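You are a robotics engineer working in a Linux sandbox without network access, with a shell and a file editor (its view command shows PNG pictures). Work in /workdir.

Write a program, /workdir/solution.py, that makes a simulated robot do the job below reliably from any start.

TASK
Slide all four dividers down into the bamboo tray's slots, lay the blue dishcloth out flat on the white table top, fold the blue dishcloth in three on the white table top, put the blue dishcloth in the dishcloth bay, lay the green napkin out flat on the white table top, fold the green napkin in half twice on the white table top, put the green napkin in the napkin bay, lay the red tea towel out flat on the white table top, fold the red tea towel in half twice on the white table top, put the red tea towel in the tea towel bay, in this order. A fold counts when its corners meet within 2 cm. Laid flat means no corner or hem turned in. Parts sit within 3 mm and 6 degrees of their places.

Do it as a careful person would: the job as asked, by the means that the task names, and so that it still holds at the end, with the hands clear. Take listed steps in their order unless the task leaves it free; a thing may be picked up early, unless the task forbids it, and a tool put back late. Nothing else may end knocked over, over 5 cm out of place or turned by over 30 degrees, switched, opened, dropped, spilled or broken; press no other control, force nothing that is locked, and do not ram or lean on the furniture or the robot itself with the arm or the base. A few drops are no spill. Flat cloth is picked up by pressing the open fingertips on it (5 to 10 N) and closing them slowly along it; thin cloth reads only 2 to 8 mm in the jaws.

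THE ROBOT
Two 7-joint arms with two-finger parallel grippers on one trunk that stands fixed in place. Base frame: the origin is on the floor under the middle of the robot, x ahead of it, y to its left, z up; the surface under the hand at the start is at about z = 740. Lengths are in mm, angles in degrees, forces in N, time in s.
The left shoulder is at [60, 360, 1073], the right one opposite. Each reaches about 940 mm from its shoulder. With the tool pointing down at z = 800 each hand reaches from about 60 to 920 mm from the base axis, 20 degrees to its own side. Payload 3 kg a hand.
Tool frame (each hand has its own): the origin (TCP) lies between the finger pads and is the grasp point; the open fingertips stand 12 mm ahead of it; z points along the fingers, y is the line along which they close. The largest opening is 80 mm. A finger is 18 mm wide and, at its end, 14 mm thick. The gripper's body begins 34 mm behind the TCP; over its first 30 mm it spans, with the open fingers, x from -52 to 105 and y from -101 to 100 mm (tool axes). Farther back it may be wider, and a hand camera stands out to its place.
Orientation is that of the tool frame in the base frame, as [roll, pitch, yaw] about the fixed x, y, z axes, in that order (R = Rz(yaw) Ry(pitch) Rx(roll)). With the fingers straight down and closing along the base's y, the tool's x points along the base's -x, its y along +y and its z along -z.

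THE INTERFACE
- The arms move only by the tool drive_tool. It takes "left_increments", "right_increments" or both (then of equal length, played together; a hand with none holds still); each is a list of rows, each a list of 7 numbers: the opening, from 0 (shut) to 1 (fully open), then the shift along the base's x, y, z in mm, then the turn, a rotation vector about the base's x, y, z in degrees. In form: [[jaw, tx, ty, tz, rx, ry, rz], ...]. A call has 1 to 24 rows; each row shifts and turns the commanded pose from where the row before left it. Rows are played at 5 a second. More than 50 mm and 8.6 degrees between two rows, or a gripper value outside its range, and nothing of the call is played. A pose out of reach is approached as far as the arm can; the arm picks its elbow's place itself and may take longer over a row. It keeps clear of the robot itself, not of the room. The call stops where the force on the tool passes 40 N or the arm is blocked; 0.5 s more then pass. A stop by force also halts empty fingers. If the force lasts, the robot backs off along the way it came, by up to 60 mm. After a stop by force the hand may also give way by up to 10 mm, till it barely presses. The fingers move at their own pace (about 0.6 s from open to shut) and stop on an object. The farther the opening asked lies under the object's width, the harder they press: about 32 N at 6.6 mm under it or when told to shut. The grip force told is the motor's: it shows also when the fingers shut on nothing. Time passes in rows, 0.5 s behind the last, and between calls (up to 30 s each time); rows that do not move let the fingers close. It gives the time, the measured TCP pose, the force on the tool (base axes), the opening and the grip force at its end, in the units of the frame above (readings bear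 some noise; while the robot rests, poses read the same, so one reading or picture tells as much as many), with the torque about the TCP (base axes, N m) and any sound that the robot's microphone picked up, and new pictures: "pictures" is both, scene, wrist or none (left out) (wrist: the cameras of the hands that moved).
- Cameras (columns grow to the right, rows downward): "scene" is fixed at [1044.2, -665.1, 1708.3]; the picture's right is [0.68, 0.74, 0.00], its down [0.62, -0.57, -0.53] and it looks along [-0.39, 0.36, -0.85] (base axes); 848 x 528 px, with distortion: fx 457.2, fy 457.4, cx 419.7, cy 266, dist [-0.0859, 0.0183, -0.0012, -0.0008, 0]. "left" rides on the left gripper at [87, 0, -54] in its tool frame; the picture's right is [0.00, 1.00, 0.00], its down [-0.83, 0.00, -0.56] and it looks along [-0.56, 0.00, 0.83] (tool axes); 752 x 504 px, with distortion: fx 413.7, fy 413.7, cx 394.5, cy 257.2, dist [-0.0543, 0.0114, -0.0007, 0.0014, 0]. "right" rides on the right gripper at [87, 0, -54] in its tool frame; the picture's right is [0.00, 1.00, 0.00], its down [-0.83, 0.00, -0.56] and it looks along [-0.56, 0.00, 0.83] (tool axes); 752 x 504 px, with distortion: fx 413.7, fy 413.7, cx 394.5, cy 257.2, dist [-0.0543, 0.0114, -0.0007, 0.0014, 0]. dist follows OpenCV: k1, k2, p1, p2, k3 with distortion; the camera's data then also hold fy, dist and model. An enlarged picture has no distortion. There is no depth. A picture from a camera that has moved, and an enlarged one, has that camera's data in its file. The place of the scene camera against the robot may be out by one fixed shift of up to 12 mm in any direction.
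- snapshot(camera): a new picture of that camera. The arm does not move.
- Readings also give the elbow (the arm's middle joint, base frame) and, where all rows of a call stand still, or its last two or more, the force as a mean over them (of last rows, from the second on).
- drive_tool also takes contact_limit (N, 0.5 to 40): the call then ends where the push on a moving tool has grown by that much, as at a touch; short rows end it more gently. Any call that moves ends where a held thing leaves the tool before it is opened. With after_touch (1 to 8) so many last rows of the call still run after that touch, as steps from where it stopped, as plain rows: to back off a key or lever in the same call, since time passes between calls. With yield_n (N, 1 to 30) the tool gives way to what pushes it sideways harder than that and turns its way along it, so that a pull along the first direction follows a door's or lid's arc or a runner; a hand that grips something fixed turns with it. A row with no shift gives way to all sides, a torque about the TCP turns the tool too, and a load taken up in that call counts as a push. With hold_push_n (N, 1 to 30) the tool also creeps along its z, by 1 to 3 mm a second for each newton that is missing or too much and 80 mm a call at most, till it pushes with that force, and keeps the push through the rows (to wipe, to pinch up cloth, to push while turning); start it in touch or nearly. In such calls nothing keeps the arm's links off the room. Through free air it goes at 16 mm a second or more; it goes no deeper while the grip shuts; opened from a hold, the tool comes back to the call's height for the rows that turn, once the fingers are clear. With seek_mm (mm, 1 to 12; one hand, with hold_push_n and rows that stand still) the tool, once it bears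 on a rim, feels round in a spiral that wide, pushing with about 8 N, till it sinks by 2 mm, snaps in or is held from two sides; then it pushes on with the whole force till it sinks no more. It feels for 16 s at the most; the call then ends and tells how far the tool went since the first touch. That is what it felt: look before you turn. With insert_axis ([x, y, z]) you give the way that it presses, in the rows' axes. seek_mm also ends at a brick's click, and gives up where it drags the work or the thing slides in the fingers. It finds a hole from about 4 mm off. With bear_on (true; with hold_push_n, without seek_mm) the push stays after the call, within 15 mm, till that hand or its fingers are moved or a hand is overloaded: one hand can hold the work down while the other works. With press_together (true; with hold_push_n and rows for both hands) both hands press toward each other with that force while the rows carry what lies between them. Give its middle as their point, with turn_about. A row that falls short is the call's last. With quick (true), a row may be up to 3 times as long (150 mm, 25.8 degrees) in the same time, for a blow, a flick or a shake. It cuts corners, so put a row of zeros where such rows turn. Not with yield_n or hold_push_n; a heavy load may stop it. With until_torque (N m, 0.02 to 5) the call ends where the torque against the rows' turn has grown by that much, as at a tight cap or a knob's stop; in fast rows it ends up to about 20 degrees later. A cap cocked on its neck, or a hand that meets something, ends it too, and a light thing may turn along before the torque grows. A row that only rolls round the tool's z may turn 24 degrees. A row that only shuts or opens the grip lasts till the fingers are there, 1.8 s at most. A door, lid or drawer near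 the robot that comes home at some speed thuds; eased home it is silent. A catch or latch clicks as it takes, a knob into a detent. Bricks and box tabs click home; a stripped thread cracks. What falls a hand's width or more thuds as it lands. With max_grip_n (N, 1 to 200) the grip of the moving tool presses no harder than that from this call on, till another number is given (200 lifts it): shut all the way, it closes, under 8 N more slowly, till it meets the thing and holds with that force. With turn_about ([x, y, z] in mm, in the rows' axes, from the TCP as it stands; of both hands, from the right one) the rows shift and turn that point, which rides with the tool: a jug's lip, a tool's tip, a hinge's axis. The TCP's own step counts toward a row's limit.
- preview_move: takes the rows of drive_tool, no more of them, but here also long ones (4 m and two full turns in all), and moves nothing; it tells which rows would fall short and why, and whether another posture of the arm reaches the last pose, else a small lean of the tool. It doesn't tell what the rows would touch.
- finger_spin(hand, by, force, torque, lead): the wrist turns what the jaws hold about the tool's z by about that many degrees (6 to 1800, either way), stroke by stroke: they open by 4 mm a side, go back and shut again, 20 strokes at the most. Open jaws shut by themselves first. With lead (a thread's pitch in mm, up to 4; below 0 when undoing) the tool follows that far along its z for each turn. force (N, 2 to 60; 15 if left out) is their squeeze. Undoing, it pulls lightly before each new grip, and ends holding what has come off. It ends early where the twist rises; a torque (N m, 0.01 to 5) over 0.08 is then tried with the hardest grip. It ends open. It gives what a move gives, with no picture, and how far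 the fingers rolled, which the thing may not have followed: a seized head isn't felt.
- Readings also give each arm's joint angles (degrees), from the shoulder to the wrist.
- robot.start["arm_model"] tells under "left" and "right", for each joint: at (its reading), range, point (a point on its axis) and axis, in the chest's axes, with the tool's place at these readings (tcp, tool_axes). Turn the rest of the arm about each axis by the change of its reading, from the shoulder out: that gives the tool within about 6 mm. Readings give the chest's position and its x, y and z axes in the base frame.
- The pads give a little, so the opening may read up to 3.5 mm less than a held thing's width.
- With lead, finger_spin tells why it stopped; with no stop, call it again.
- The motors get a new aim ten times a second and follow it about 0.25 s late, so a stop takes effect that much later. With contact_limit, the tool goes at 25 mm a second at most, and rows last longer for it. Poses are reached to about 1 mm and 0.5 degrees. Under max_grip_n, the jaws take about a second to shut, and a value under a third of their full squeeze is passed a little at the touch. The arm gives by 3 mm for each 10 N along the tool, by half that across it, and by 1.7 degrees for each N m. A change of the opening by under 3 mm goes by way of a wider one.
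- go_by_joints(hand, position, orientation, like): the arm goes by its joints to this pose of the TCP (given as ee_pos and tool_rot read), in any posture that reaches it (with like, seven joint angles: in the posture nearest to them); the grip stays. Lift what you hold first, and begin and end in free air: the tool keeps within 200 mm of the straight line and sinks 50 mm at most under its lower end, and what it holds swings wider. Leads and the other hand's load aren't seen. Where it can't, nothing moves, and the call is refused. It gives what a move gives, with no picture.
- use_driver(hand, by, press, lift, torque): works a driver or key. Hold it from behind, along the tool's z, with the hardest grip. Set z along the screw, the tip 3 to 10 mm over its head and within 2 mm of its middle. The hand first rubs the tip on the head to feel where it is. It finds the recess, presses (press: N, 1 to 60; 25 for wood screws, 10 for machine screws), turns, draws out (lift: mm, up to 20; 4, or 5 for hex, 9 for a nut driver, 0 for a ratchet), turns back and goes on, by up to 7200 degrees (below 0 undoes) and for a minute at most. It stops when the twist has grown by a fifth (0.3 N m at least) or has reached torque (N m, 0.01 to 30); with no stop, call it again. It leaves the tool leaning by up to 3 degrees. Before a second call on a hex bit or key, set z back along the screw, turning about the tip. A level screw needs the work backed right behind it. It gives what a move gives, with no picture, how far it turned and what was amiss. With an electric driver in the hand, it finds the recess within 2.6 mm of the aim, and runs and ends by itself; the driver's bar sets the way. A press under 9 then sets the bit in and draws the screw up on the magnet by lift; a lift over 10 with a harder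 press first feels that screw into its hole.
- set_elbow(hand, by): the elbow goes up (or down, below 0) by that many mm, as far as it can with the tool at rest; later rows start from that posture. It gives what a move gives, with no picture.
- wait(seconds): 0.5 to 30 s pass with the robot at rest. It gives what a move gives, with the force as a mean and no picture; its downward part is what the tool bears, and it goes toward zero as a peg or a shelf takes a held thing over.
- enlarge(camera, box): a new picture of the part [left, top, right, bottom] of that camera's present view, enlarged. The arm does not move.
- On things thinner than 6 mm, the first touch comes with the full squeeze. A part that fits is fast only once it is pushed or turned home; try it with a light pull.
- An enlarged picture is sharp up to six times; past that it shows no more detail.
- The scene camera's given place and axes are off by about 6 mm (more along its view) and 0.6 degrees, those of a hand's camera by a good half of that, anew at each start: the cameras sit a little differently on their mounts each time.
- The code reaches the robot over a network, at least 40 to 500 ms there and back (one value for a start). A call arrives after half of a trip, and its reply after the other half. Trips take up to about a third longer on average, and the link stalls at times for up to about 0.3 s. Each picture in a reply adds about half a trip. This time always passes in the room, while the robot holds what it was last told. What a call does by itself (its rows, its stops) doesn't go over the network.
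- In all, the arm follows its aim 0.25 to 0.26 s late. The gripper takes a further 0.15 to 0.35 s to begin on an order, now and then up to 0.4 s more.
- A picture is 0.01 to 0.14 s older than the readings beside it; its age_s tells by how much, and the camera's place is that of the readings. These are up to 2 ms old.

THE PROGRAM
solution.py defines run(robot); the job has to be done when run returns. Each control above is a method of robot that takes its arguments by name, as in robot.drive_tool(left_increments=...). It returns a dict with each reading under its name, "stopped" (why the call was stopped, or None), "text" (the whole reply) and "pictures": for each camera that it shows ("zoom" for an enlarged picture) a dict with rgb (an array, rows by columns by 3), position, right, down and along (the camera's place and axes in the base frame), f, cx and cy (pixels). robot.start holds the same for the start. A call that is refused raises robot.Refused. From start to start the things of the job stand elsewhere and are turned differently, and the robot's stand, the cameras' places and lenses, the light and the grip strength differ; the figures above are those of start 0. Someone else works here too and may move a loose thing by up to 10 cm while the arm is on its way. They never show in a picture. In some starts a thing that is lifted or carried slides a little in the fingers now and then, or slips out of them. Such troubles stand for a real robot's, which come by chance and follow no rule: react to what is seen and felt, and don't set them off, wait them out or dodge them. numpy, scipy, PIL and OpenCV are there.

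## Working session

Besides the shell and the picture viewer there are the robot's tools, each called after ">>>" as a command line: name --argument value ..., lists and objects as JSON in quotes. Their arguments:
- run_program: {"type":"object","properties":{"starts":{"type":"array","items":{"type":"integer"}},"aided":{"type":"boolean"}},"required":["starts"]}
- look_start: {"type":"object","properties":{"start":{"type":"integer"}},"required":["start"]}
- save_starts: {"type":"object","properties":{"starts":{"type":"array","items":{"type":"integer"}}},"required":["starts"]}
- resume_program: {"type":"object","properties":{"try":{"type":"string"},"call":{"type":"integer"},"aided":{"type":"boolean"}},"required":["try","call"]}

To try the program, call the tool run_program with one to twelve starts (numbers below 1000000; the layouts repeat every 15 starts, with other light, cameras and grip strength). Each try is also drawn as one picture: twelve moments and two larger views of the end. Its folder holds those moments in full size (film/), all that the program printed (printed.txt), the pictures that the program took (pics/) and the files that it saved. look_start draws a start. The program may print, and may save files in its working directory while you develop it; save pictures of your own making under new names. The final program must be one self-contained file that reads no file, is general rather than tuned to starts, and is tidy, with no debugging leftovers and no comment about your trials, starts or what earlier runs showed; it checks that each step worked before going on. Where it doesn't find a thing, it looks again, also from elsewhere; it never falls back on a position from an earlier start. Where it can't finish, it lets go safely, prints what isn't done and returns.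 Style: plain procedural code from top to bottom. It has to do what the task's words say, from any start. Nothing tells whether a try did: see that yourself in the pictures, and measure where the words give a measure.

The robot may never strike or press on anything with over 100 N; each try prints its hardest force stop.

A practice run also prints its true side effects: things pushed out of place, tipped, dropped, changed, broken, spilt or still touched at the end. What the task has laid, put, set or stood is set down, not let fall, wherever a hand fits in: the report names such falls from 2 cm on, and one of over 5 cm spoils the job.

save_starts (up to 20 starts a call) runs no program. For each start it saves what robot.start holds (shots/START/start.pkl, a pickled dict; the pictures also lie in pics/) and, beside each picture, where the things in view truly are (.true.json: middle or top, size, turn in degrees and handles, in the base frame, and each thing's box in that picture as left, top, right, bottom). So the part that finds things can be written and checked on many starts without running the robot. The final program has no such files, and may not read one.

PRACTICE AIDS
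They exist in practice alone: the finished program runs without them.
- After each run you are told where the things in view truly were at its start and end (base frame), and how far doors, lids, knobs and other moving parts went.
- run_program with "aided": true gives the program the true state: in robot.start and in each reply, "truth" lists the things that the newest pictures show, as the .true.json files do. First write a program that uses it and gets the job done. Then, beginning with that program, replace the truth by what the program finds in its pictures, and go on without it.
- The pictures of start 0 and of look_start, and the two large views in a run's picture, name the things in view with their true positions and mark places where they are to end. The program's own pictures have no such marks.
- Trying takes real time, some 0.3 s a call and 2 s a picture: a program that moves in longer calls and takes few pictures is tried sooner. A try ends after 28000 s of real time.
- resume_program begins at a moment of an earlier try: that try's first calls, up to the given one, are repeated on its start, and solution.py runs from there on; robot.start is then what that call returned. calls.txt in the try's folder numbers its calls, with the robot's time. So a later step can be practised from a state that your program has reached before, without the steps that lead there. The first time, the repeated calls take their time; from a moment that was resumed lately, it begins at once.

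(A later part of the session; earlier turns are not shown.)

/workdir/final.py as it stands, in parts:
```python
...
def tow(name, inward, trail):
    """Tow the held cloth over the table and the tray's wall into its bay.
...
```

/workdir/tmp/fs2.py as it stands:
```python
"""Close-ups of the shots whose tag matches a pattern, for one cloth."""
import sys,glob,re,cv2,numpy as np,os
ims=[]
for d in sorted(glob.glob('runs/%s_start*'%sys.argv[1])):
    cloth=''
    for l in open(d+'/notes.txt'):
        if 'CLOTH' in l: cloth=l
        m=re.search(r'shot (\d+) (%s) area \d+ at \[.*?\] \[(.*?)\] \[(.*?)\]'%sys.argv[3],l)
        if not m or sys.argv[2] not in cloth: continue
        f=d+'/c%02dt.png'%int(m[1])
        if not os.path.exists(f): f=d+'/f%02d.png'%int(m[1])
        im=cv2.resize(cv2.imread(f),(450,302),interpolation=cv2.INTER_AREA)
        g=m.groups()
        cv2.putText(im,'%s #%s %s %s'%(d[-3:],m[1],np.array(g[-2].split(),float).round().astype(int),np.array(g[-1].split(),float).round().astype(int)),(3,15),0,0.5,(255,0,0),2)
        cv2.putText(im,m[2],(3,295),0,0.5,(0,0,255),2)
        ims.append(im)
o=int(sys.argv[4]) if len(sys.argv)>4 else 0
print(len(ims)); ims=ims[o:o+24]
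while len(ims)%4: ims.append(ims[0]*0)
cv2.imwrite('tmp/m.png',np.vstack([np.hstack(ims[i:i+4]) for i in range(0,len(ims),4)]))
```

View /workdir/tmp/m.png

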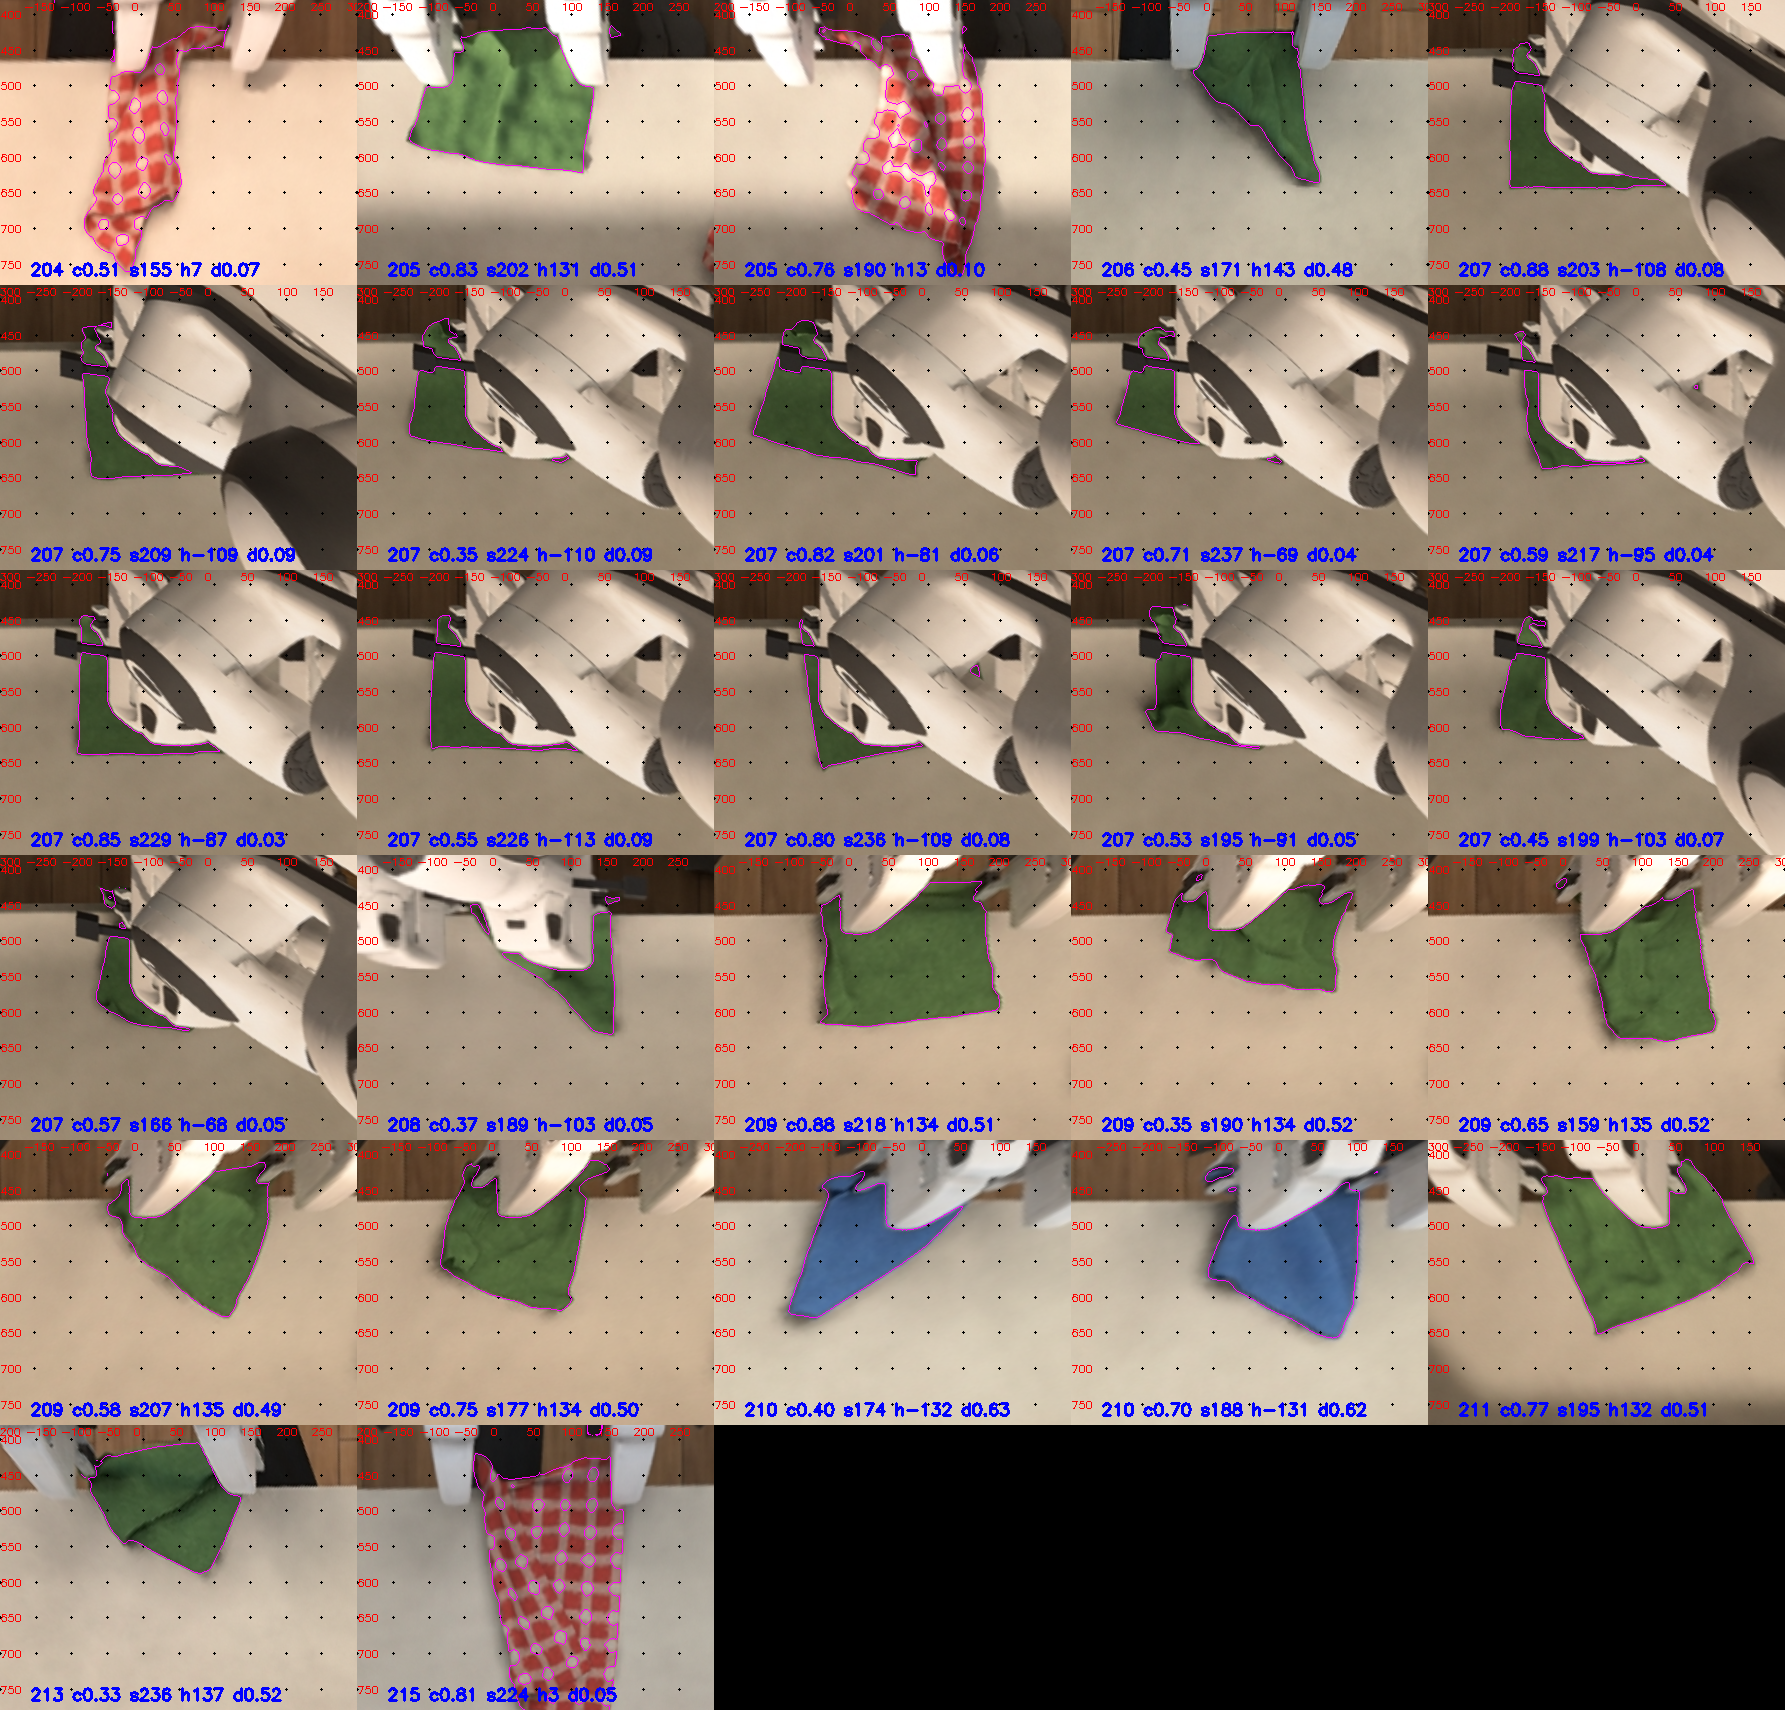

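```bash
cd /workdir && python3 tmp/cov2.py 039 040 | grep -v ^runs | head -50; python3 tmp/cov3.py 0.45 0.93 039 040 | tail -1
```

```text
0.0 0.0 182 gre 238.0  17 partner True 
0.0 0.0 190 gre 214.0  20 take 1 0.22 
0.0 0.0 190 gre 230.0  19 partner True 
0.0 0.0 190 gre 234.0  17 partner True 
0.0 0.0 190 gre 239.0  18 partner False 
0.0 0.01 190 gre 230.0  13 partner True 
0.0 0.02 190 gre 229.0  14 partner False 
0.0 0.02 200 red 357.0  12 partner False 
0.01 0.02 196 gre 224.0  3 partner True 
0.02 0.08 182 gre 237.0  16 partner False 
0.09 0.12 200 red 349.0  11 partner True 
0.13 0.12 203 red 218.0  11 partner True 
0.15 0.09 183 red 221.0  4 partner True 
0.16 0.28 182 gre 243.0  18 partner B 
0.18 0.18 188 gre 214.0  24 partner True 
0.25 0.27 191 red 326.0  7 partner False 
0.25 0.33 192 gre 208.0  14 partner B 
0.26 0.23 201 gre 164.0  11 partner True 
0.3 0.21 186 gre 192.0 
0.35 0.44 192 gre 244.0  17 partner B 
0.36 0.43 180 gre 191.0  14 partner B 
0.55 0.64 192 gre 228.0  16 partner False 
0.57 0.61 189 red 300.0  15 partner True 
0.59 0.56 201 gre 198.0  16 take 1 0.23 
0.6 0.65 196 gre 244.0  14 partner B 
0.67 0.82 182 gre 215.0  4 take 1 0.44 
0.69 0.74 200 red 347.0  13 partner True 
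0.69 0.78 199 gre 211.0  20 take 0 0.19 
0.73 0.78 189 red 240.0  17 draw 0.76 
0.81 0.83 191 red 203.0  11 draw 0.60 
0.87 0.9 195 red 307.0  20 draw 0.55 
0.89 0.92 202 red 361.0  14 draw 0.76 
0.9 0.96 189 red 234.0  19 draw 0.76 
0.92 0.94 202 gre 191.0  4 draw 0.62 
0.94 0.83 186 gre 186.0  19 draw 0.63 
0.95 0.99 199 gre 182.0  15 draw 0.61 
0.95 0.99 202 red 349.0  16 draw 0.70 
0.96 0.93 183 red 226.0  8 draw 0.70 
0.97 0.97 187 red 346.0  13 draw 0.80 
0.97 0.97 196 gre 205.0  16 draw 0.73 
0.97 0.99 192 blu 202.0  5 draw 0.68 
0.97 0.99 200 red 314.0  15 draw 0.67 
0.98 0.98 191 red 242.0  14 draw 0.82 
0.98 0.99 193 gre 176.0  4 draw 0.63 
0.98 0.99 196 gre 187.0  6 draw 0.67 
0.98 1.0 199 red 331.0  23 draw 0.70 
0.99 0.87 186 gre 223.0  9 draw 0.69 
0.99 0.89 186 gre 194.0  7 draw 0.68 
0.99 0.97 183 red 191.0  6 draw 0.70 
0.99 0.99 181 red 221.0  5 draw 0.83 
13
```

View /workdir/tmp/m.png

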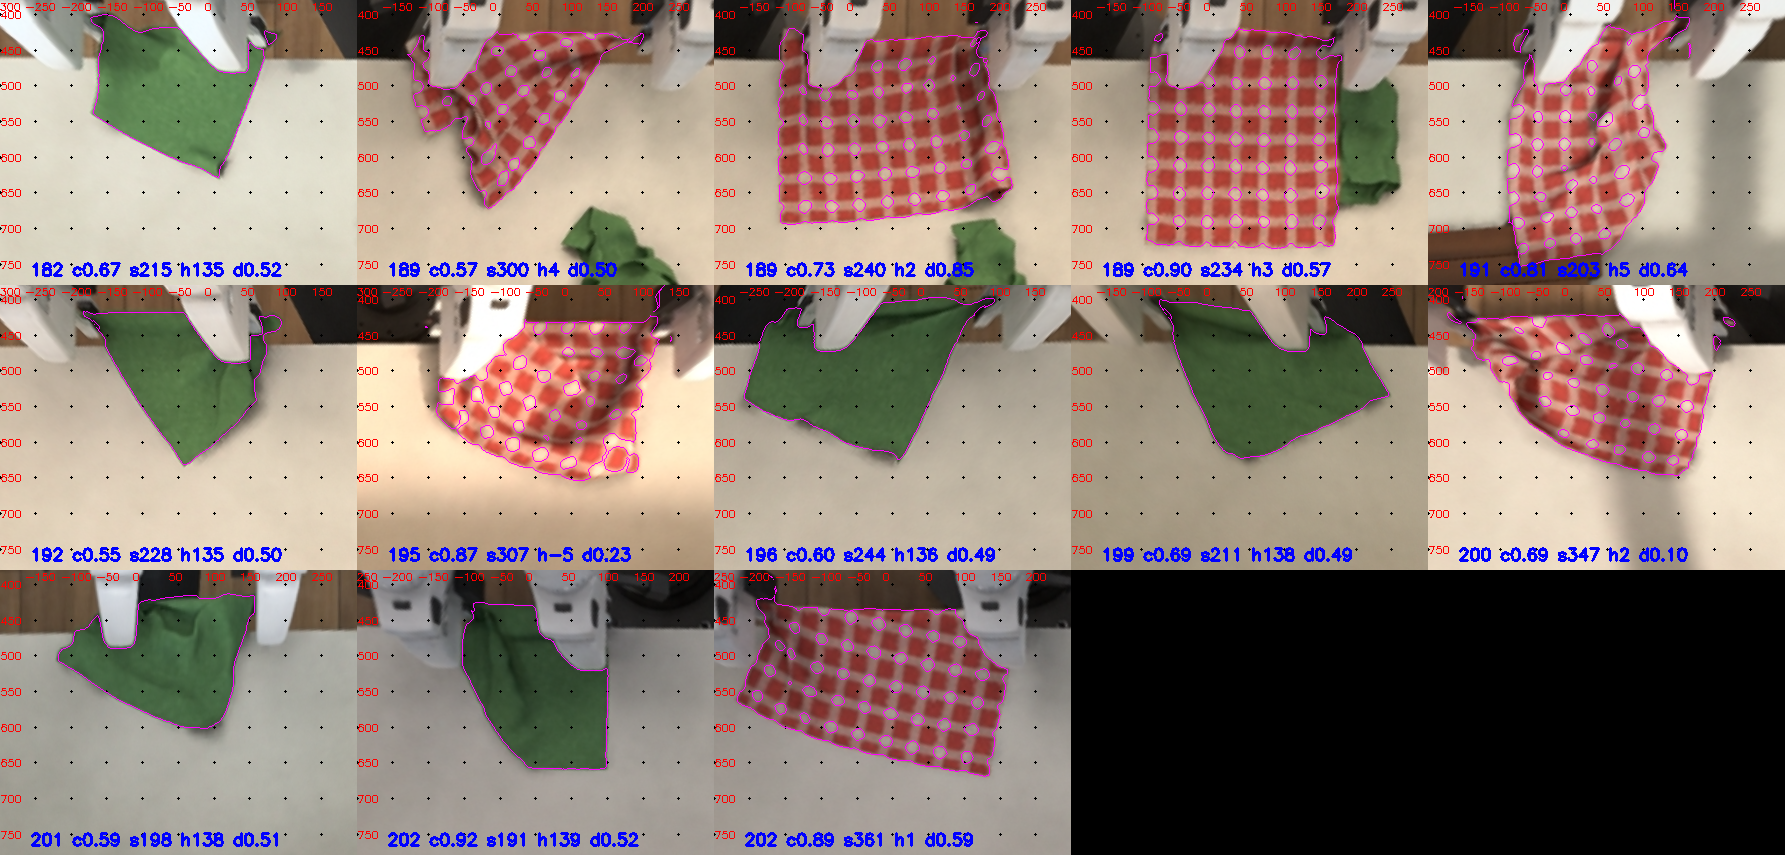

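```bash
cd /workdir && grep -l "watch ridge" runs/*/notes.txt | tr '\n' ' '; for f in $(grep -l "watch ridge" runs/*/notes.txt); do echo $f $(grep -E "CLOTH|watch (ridge|shut)|\] ridge" $f | cut -d']' -f2 | cut -c1-28 | tr '\n' ';' | cut -c1-400); done | tail -24
```

```text
(no output)
```

```bash
cd /workdir && grep -c "ridge" runs/*/notes.txt | grep -v ":0" | cut -c6-8 | uniq -c; ls runs/*/z*.png | cut -c6-8 | uniq -c; for f in $(grep -l "ridge" runs/02*/notes.txt runs/03[0-5]*/notes.txt | head -14); do echo $f; grep -E "CLOTH|watch|ridge|fold" $f | cut -c1-150 | head -14; done | head -90
```

```text
      1 037
      7 038
     10 039
      9 040
     10 041
      6 016
      8 022
      1 024
      6 025
      2 026
      8 027
      5 028
      4 029
      3 030
    106 031
    130 032
     23 033
     21 034
     15 036
      3 037
     14 040
```

```bash
cd /workdir && cat > tmp/pf.py <<'E'
import sys,glob,re
rows=[]
for d in sorted(sum([glob.glob('runs/%s_start*'%r) for r in sys.argv[2:]],[])):
    cloth='';ev=[]
    for l in open(d+'/notes.txt'):
        if 'CLOTH' in l: cloth=l
        if sys.argv[1] not in cloth: continue
        m=re.search(r'shot (\d+) (.*?) area',l)
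        if m: ev.append(m[2])
        m=re.search(r'stretched (\d+) (\d+)',l)
        if m: ev.append((int(m[1]),int(m[2])))
        m=re.search(r'covered ([0-9.]+)',l)
        if m: ev.append(float(m[1]))
        m=re.search(r'held (.*)',l)
        if m: ev.append(re.findall(r'\[([0-9.-]+),',m[1]))
    for i,e in enumerate(ev):
        if isinstance(e,str) and e.startswith('partner') and i+2<len(ev) and isinstance(ev[i+2],tuple):
            rows.append((e,ev[i+2],d[-3:],ev[i+3:i+9]))
for r in sorted(rows,key=lambda r:r[:2]): print(*r)
E
python3 tmp/pf.py green 041 040 | cut -c1-150;  python3 tmp/pf.py blue 041 040 | cut -c1-150
```

```text
partner B (207, 218) 209 [0.88, 'draw 0.73', 'again 0.76', 'again 0.76', 'again 0.75', 'take 1 0.75']
partner B (217, 224) 196 [0.02, 'partner True', ['2.2'], (232, 251), 'partner False', ['2.5']]
partner B (219, 248) 192 ['partner True', ['2.3'], (206, 228), 0.64, 'partner False', ['1.7']]
partner B (223, 294) 214 ['apex False', ['1.9'], (202, 202), 0.94, 'draw 0.63', 'again 0.81']
partner B (227, 276) 213 ['apex True', ['2.0'], (180, 171), 1.0, 'draw 0.77', 'crumpled > flat']
partner B (227, 294) 213 ['apex False', ['1.9'], (202, 192), 1.0, 'draw 0.70', 'again 0.96']
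partner B (228, 269) 206 ['apex True', ['1.9'], (162, 172), 1.0, 'draw 0.72', 'crumpled > flat']
partner B (230, 277) 213 ['apex False', ['1.9'], (198, 192), 1.0, 'draw 0.69', 'crumpled > flat']
partner B (231, 243) 209 [0.16, 'partner B', ['2.0'], (207, 218), 0.88, 'draw 0.73']
partner B (231, 265) 210 ['apex False', 'partner B', ['2.8'], (235, 264), 'apex False', ['1.5']]
partner B (231, 266) 211 ['apex True', ['1.9'], (178, 179), 1.0, 'draw 0.69', 'again 0.94']
partner B (231, 281) 197 ['apex False', ['1.9'], (191, 184), 1.0, 'draw 0.71', 'crumpled > flat']
partner B (233, 269) 208 ['apex True', ['2.5'], (191, 191), 0.98, 'draw 0.61', 'again 0.79']
partner B (234, 275) 207 ['apex False', ['0.0'], 'apex False', ['2.1'], (141, 151), 1.0]
partner B (235, 264) 210 ['apex False', ['1.5'], (177, 181), 0.97, 'draw 0.70', 'again 0.96']
partner B (235, 281) 212 ['apex False', ['2.3'], (191, 178), 1.0, 'draw 0.66', 'again 0.94']
partner B (238, 274) 213 ['apex False', ['2.3'], (151, 158), 0.99, 'draw 0.56', 'again 0.74']
partner B (238, 275) 206 ['apex True', ['2.2'], (181, 176), 1.0, 'draw 0.68', 'crumpled > flat']
partner B (238, 285) 208 ['apex True', ['1.6'], (181, 167), 1.0, 'draw 0.71', 'again 0.95']
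partner B (239, 283) 207 ['take 3 0.44', 'partner False', ['2.6'], 'partner B', ['2.9'], (246, 278)]
partner B (239, 286) 199 ['apex False', 'partner False', ['2.6'], (193, 211), 0.78]
partner B (242, 270) 192 ['take 1 0.48', 'partner False', ['2.2']]
partner B (242, 298) 215 ['apex False', ['1.8'], (192, 191), 1.0, 'draw 0.71', 'crumpled > flat']
partner B (246, 274) 205 ['apex False', ['1.6'], (180, 202), 0.83, 'draw 0.64', 'take 1 0.72']
partner B (246, 278) 207 ['apex False', ['1.9'], (188, 201), 0.82, 'draw 0.77', 'again 0.86']
partner B (247, 279) 210 ['apex True', ['1.9'], (188, 183), 1.0, 'draw 0.68', 'again 0.90']
partner B (247, 283) 209 ['apex False', ['1.9'], (169, 162), 0.9, 'take 1 0.42', ['2.3']]
partner B (247, 300) 202 ['apex False', ['2.0'], (196, 191), 0.94, 'draw 0.62', 'again 0.79']
partner B (248, 279) 211 ['apex True', ['1.6'], (190, 195), 0.76, 'draw 0.77', 'again 0.83']
partner B (248, 290) 195 ['apex False', ['2.1'], (192, 185), 1.0, 'draw 0.71', 'crumpled > flat']
partner B (252, 287) 206 ['apex False', ['1.8'], (186, 188), 0.98, 'draw 0.69', 'crumpled > flat']
partner B (252, 299) 193 ['apex False', ['1.7'], (188, 176), 0.99, 'draw 0.63', 'again 0.84']
partner B (260, 288) 210 ['apex False', ['1.6'], (191, 181), 1.0, 'draw 0.66', 'again 0.96']
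partner B (267, 301) 196 ['apex False', ['1.7'], (175, 205), 0.97, 'draw 0.73', 'crumpled > flat']
partner B (271, 295) 196 ['apex True', ['1.6'], (178, 177), 1.0, 'draw 0.76', 'again 0.98']
partner B (278, 309) 207 ['apex False', ['1.6'], (202, 214), 1.0, 'draw 0.80', 'again 1.01']
partner False (136, 164) 201 [0.23, 'partner True', ['1.9'], (199, 261), 'apex False', 'partner True']
partner False (157, 192) 207 [0.0, 'partner B', ['2.1'], (234, 275), 'apex False', ['0.0']]
partner False (171, 163) 213 [0.0, 'partner B', ['1.5'], (230, 277), 'apex False', ['1.9']]
partner False (192, 236) 213 [0.33, 'partner B', ['1.7'], (238, 274), 'apex False', ['2.3']]
partner False (193, 211) 199 [0.78]
partner False (193, 227) 209 [0.0, 'partner True', ['0.1'], 'partner True', ['2.1'], (198, 190)]
partner False (201, 244) 192 [0.44, 'partner B', ['1.6'], (242, 270), 'take 1 0.48', 'partner False']
partner False (207, 248) 201 ['partner True', ['2.1'], (191, 198), 0.56, 'take 1 0.23', 'partner False']
partner False (209, 244) 196 [0.65, 'partner B', ['2.2'], (267, 301), 'apex False', ['1.7']]
partner False (211, 246) 199 ['partner True', ['0.0'], 'partner True', ['1.9'], (240, 266), 'apex False']
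partner False (212, 237) 206 [0.0, 'partner True', ['2.3'], (215, 249), 'partner B', ['1.5']]
partner False (214, 263) 201 ['apex True', ['2.0'], (174, 175), 1.0, 'draw 0.59', 'take 3 0.81']
partner False (216, 240) 207 [0.0, 'partner True', ['1.6'], (228, 220), 0.09, 'partner False']
partner False (217, 248) 207 ['partner B', ['0.1'], 'partner B', ['2.0'], (239, 283), 'take 3 0.44']
partner False (222, 308) 198 ['apex False', 'partner False', ['1.8'], (234, 291), 'apex False', ['2.2']]
partner False (222, 325) 205 ['apex False', ['2.0'], (207, 197), 1.0, 'draw 0.73', 'crumpled > flat']
partner False (224, 251) 206 ['partner B', ['0.0'], 'partner B', ['2.0'], (252, 287), 'apex False']
partner False (226, 249) 209 ['partner B', ['1.9'], (247, 283), 'apex False', ['1.9'], (169, 162)]
partner False (230, 258) 196 ['apex True', ['1.8'], (173, 187), 0.99, 'draw 0.67', 'again 0.98']
partner False (231, 278) 211 ['apex True', 'partner B', ['0.1'], 'partner B', ['2.4'], (231, 266)]
partner False (232, 334) 192 ['apex False', ['2.3'], (203, 208), 0.33, 'partner B', ['2.1']]
partner False (234, 291) 198 ['apex False', ['2.2'], (171, 179), 0.99, 'draw 0.63', 'crumpled > flat']
partner False (235, 294) 209 ['apex False', ['0.0'], 'apex False', ['1.7'], (178, 172), 0.99]
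partner False (236, 302) 207 ['apex True', ['1.8'], (197, 195), 0.53, 'draw 0.64', 'take 6 0.73']
partner False (241, 318) 208 ['apex True', ['1.9'], (169, 171), 0.98, 'draw 0.64', 'crumpled > flat']
partner False (241, 331) 211 ['apex False', ['1.9'], (193, 193), 1.0, 'draw 0.76', 'again 0.94']
partner False (248, 268) 209 ['apex False', ['1.9'], (144, 207), 0.58, 'draw 0.54', 'take 3 0.64']
partner False (253, 323) 194 ['apex False', ['2.0'], (195, 190), 1.0, 'draw 0.71', 'crumpled > flat']
partner False (254, 297) 206 ['apex True', ['2.0'], (173, 180), 1.0, 'draw 0.74', 'again 0.93']
partner False (255, 324) 204 ['apex False', ['2.0'], (168, 171), 0.29, 'partner False', ['2.2']]
partner False (255, 336) 209 ['apex False', ['2.8'], (176, 189), 0.26, 'partner B', ['2.1']]
partner False (257, 298) 209 ['apex False', ['1.6'], (166, 159), 0.64, 'draw 0.55', 'take 2 0.62']
partner False (259, 334) 199 ['apex False', ['2.0'], (187, 204), 1.0, 'draw 0.74', 'again 0.97']
partner False (260, 293) 207 ['apex False', ['1.6'], (142, 187), 0.16, 'partner False', ['2.2']]
partner False (260, 334) 208 ['apex False', ['3.1'], (190, 189), 0.37, 'partner B', ['0.0']]
partner False (261, 334) 206 ['apex False', ['3.6'], (177, 171), 0.45, 'partner B', ['2.1']]
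partner False (264, 335) 210 ['apex False', ['1.9'], (197, 196), 0.24, 'partner B', ['1.8']]
partner False (265, 291) 204 ['apex True', ['2.3'], (193, 181), 0.96, 'draw 0.62', 'crumpled > flat']
partner False (267, 287) 211 ['apex True', ['0.0'], 'apex True', ['1.7'], (189, 186), 0.96]
partner True (115, 142) 211 ['partner False', ['1.9'], (231, 278), 'apex True', 'partner B', ['0.1']]
partner True (167, 231) 206 [0.04, 'partner False', ['2.0'], (224, 251), 'partner B', ['0.0']]
partner True (191, 198) 201 [0.56, 'take 1 0.23', 'partner False', 'partner True', 'take 2 0.21', ['1.8']]
partner True (198, 190) 209 [0.35, 'partner False', ['2.5'], (226, 249), 'partner B', ['1.9']]
partner True (199, 261) 201 ['apex False', 'partner True', ['2.5'], (219, 249), 'partner False', ['2.4']]
partner True (206, 228) 192 [0.64, 'partner False', ['1.7'], (201, 244), 0.44, 'partner B']
partner True (215, 249) 206 ['partner B', ['1.5'], (238, 275), 'apex True', ['2.2'], (181, 176)]
partner True (219, 249) 201 ['partner False', ['2.4'], (207, 248), 'partner True', ['2.1'], (191, 198)]
partner True (220, 274) 207 ['apex False', ['1.9'], (145, 166), 0.56, 'last']
partner True (222, 231) 207 [0.0, 'partner False', ['2.9'], (216, 240), 0.0, 'partner True']
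partner True (228, 220) 207 [0.09, 'partner False', ['2.3'], (217, 248), 'partner B', ['0.1']]
partner True (232, 251) 196 ['partner False', ['2.5'], (230, 258), 'apex True', ['1.8'], (173, 187)]
partner True (240, 266) 199 ['apex False', ['2.1'], (176, 182), 0.99, 'draw 0.61', 'take 1 0.95']
partner False (229, 279) 204 ['apex True', ['6.8'], (178, 181), 1.0, 'draw 0.74', 'crumpled > flat']
partner False (272, 326) 213 ['apex True', ['6.0'], (177, 181), 1.0, 'draw 0.74', 'crumpled > flat']
partner False (272, 330) 201 ['apex False', ['3.7'], (191, 183), 1.0, 'draw 0.77', 'crumpled > flat']
partner False (274, 337) 195 ['apex False', ['3.5'], (187, 185), 1.0, 'draw 0.80', 'crumpled > flat']
partner False (278, 333) 206 ['apex False', ['3.5'], (185, 180), 1.0, 'draw 0.76', 'crumpled > flat']
partner False (279, 333) 206 ['apex True', ['4.6'], (187, 179), 1.0, 'draw 0.72', 'crumpled > flat']
partner False (282, 336) 209 ['apex False', ['7.0'], (192, 185), 1.0, 'draw 0.78', 'crumpled > flat']
partner False (284, 322) 210 ['apex True', ['3.5'], (169, 188), 0.69, 'draw 0.68', 'again 0.91']
partner False (284, 334) 205 ['apex False', ['0.0'], 'apex False', ['7.6'], (181, 168), 1.0]
partner False (287, 336) 213 ['apex True', ['7.6'], (191, 179), 0.18, 'partner False', ['5.5']]
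partner False (289, 336) 208 ['apex False', ['0.1'], 'apex False', ['0.1'], 'apex False', ['6.7']]
partner False (291, 336) 192 ['apex False', ['6.9'], (185, 202), 0.99, 'draw 0.68', 'again 0.97']
partner False (294, 337) 213 ['apex True', ['8.4'], (193, 182), 0.25, 'take 1 0.24', 'partner False']
partner False (299, 335) 204 ['apex False', ['6.4'], (181, 177), 1.0, 'draw 0.71', 'crumpled > flat']
partner False (300, 335) 213 ['apex True', ['7.2'], (184, 175), 0.26, 'partner False', ['4.4']]
partner False (300, 336) 215 ['apex False', ['0.2'], 'apex False', ['0.0'], 'apex False', ['6.1']]
partner False (301, 338) 213 ['apex False', ['5.6'], (174, 176), 1.0, 'draw 0.78', 'crumpled > flat']
partner False (303, 335) 207 ['apex False', ['5.5'], (195, 199), 0.98, 'draw 0.75', 'crumpled > flat']
partner False (305, 335) 210 ['apex False', ['6.5'], (180, 174), 0.39, 'partner False', ['5.8']]
partner False (307, 333) 198 ['apex False', ['0.0'], 'apex False', ['6.6'], (176, 172), 1.0]
partner False (309, 334) 204 ['apex False', ['3.2'], (0, 0), [], 'partner False', ['5.8']]
partner False (309, 336) 214 ['apex False', ['6.0'], (197, 203), 1.0, 'draw 0.70', 'again 0.85']
partner False (312, 336) 211 ['apex False', ['3.3'], (194, 202), 1.0, 'draw 0.78', 'crumpled > flat']
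partner False (313, 332) 212 ['apex False', ['6.2'], (187, 192), 1.0, 'draw 0.72', 'again 0.88']
partner True (286, 323) 204 ['apex False', ['5.9'], (167, 169), 1.0, 'draw 0.64', 'again 0.95']
```

```bash
cd /workdir && python3 tmp/fs2.py 041 green "folded > .*?" && cp tmp/m.png tmp/m1.png && python3 tmp/fs2.py 041 blue "(?:folded|flat) > crumpled" && cp tmp/m.png tmp/m2.png && python3 tmp/fs2.py 041 red "folded > .*?" && python3 -c "
import cv2,numpy as np
cv2.imwrite('tmp/m.png',np.vstack([cv2.imread('tmp/%s.png'%n) for n in ('m1','m2','m')]))"
```

```text
10
4
6
```

View /workdir/tmp/m.png

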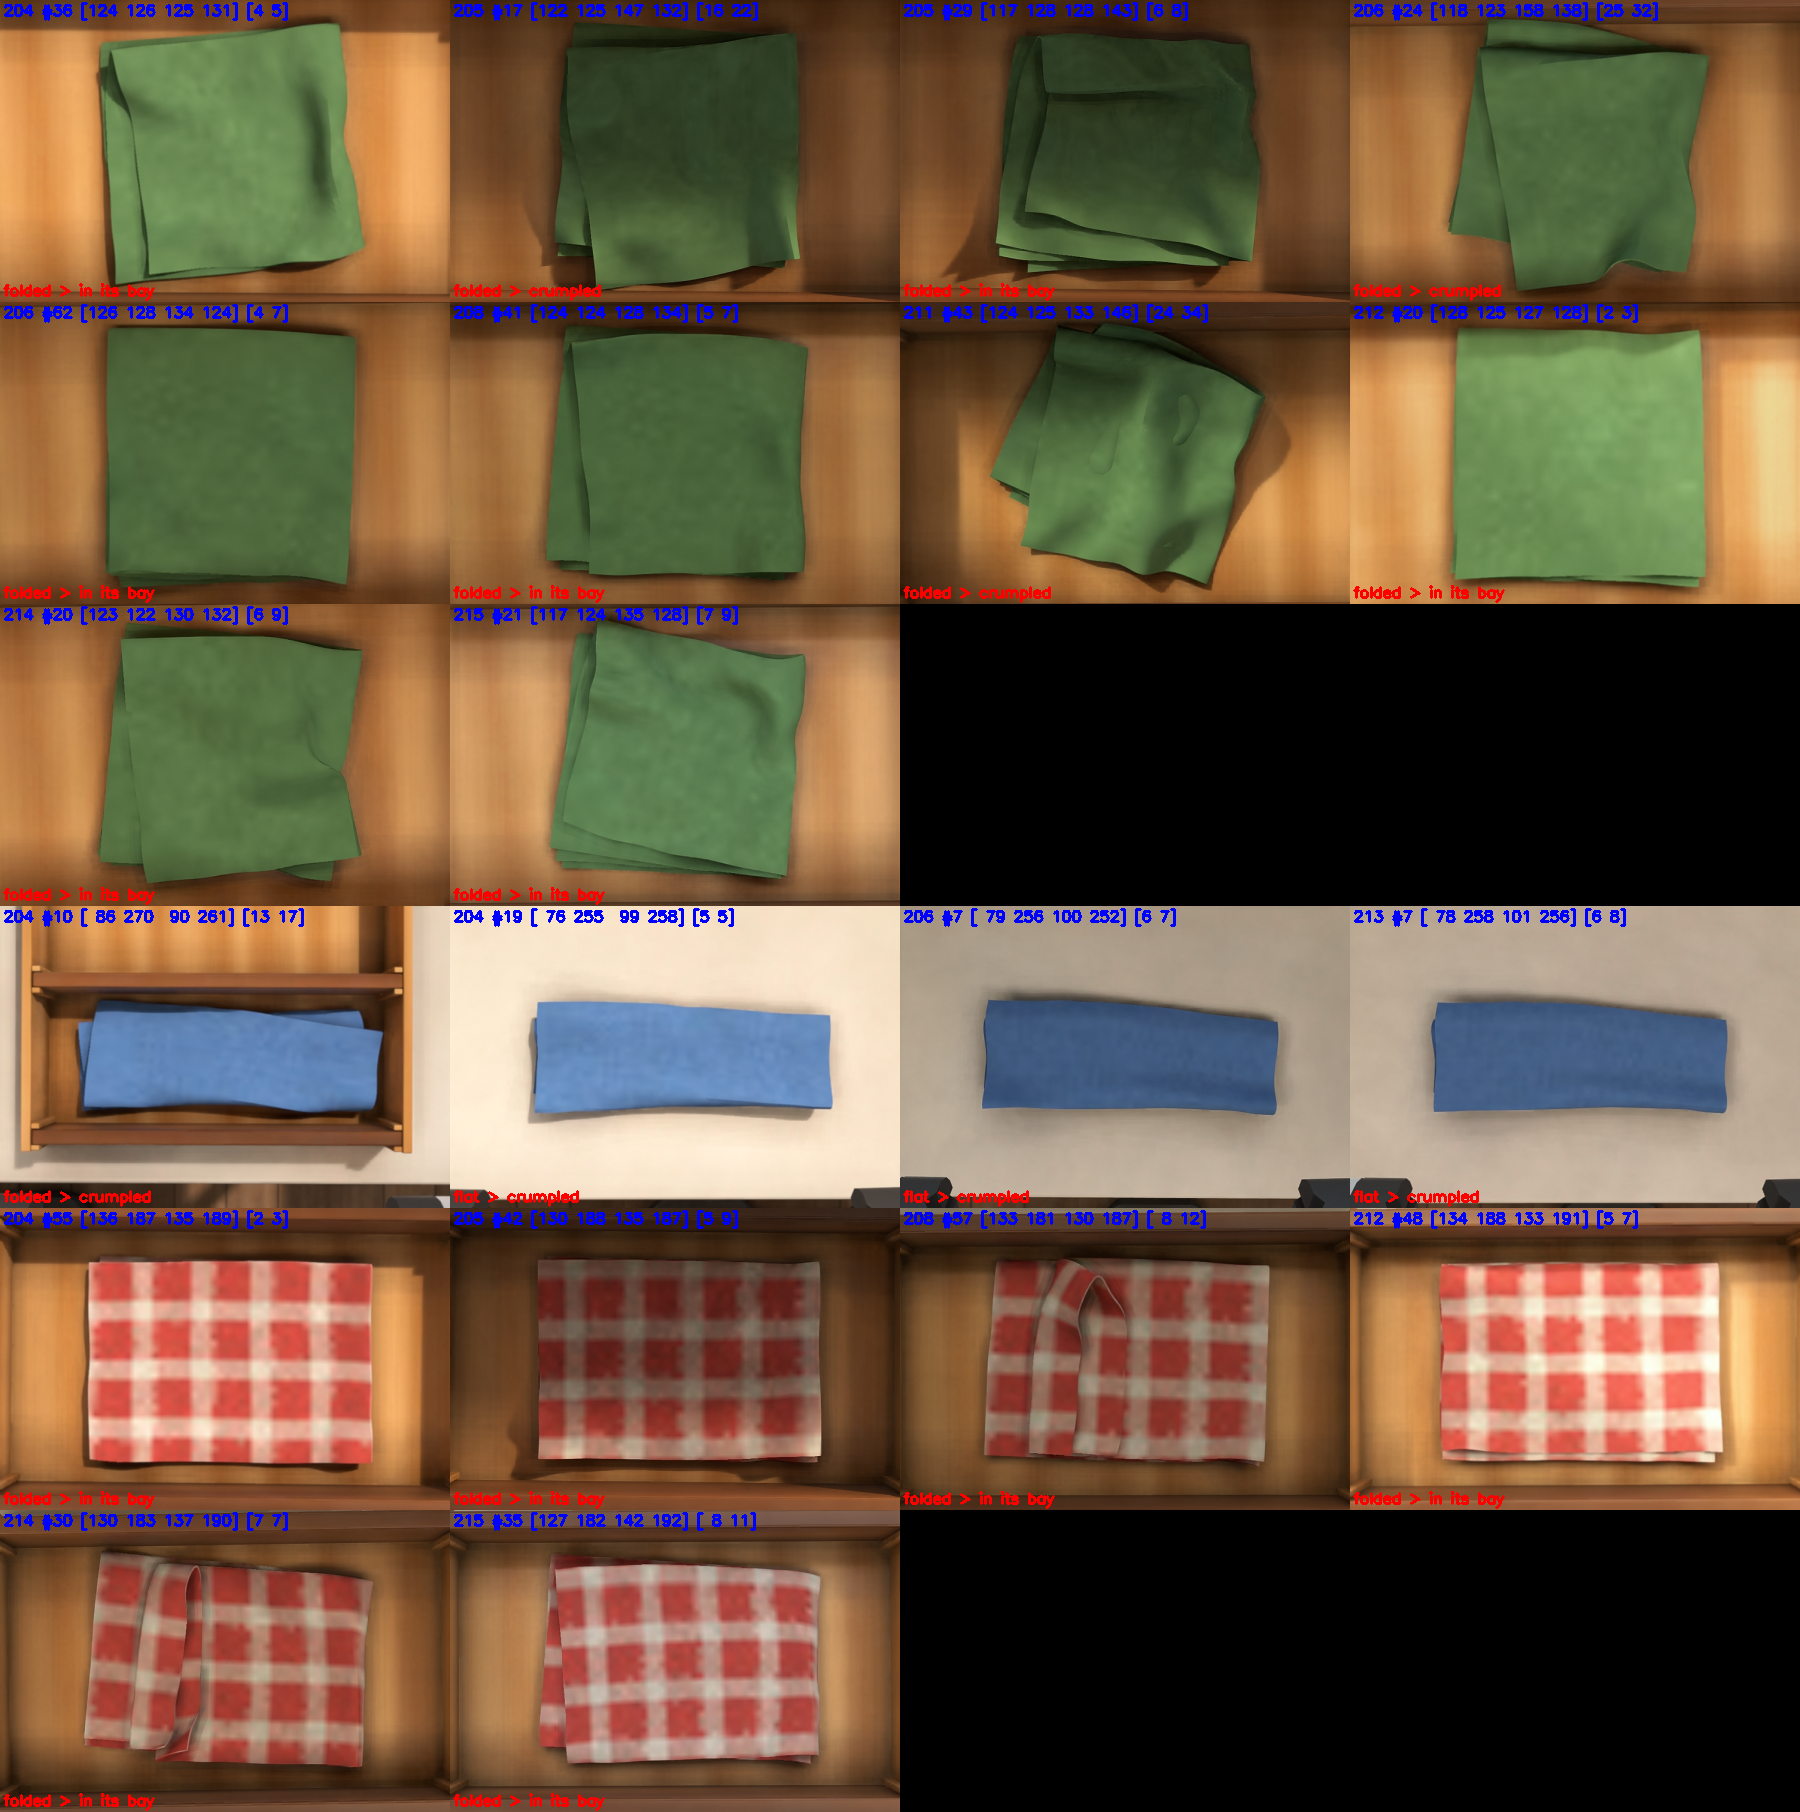

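```bash
cd /workdir && cat > tmp/ba.py <<'E'
"""Before and after the tow."""
import sys,glob,re,cv2,numpy as np,os
ims=[]
def pic(f,text):
    im=cv2.imread(f) if os.path.exists(f) else np.zeros((200,300,3),np.uint8)
    im=cv2.resize(im,(330,221),interpolation=cv2.INTER_AREA); im=np.uint8(np.clip(im*(215/max(np.percentile(im,90),1)),0,255)); cv2.putText(im,text,(3,15),0,0.5,(255,0,0),2); return im
for d in sorted(sum([glob.glob('runs/%s_start*'%r) for r in sys.argv[2:]],[])):
    cloth='';z=None;push=''
    for l in open(d+'/notes.txt'):
        if 'CLOTH' in l: cloth=l
        m=re.search(r'watch towed (\d+)',l)
        if m: z=int(m[1])
        if 'pushed' in l: push=' '.join(l.split()[3:5])
        m=re.search(r'shot (\d+) folded > (.*?) area',l)
        if m and sys.argv[1] in cloth:
            n=int(m[1]); ims+=[pic(d+'/c%02dt.png'%(n-1),d[-3:]+' '+push),pic(d+'/c%02dt.png'%n,m[2])]
print(len(ims)//2); ims=ims[:48]
while len(ims)%6: ims.append(ims[0]*0)
cv2.imwrite('tmp/m.png',np.vstack([np.hstack(ims[i:i+6]) for i in range(0,len(ims),6)]))
E
python3 tmp/ba.py red 038 039 040 041; cp tmp/m.png tmp/m1.png; python3 tmp/ba.py green 038 039 040 041
```

```text
11
15
```

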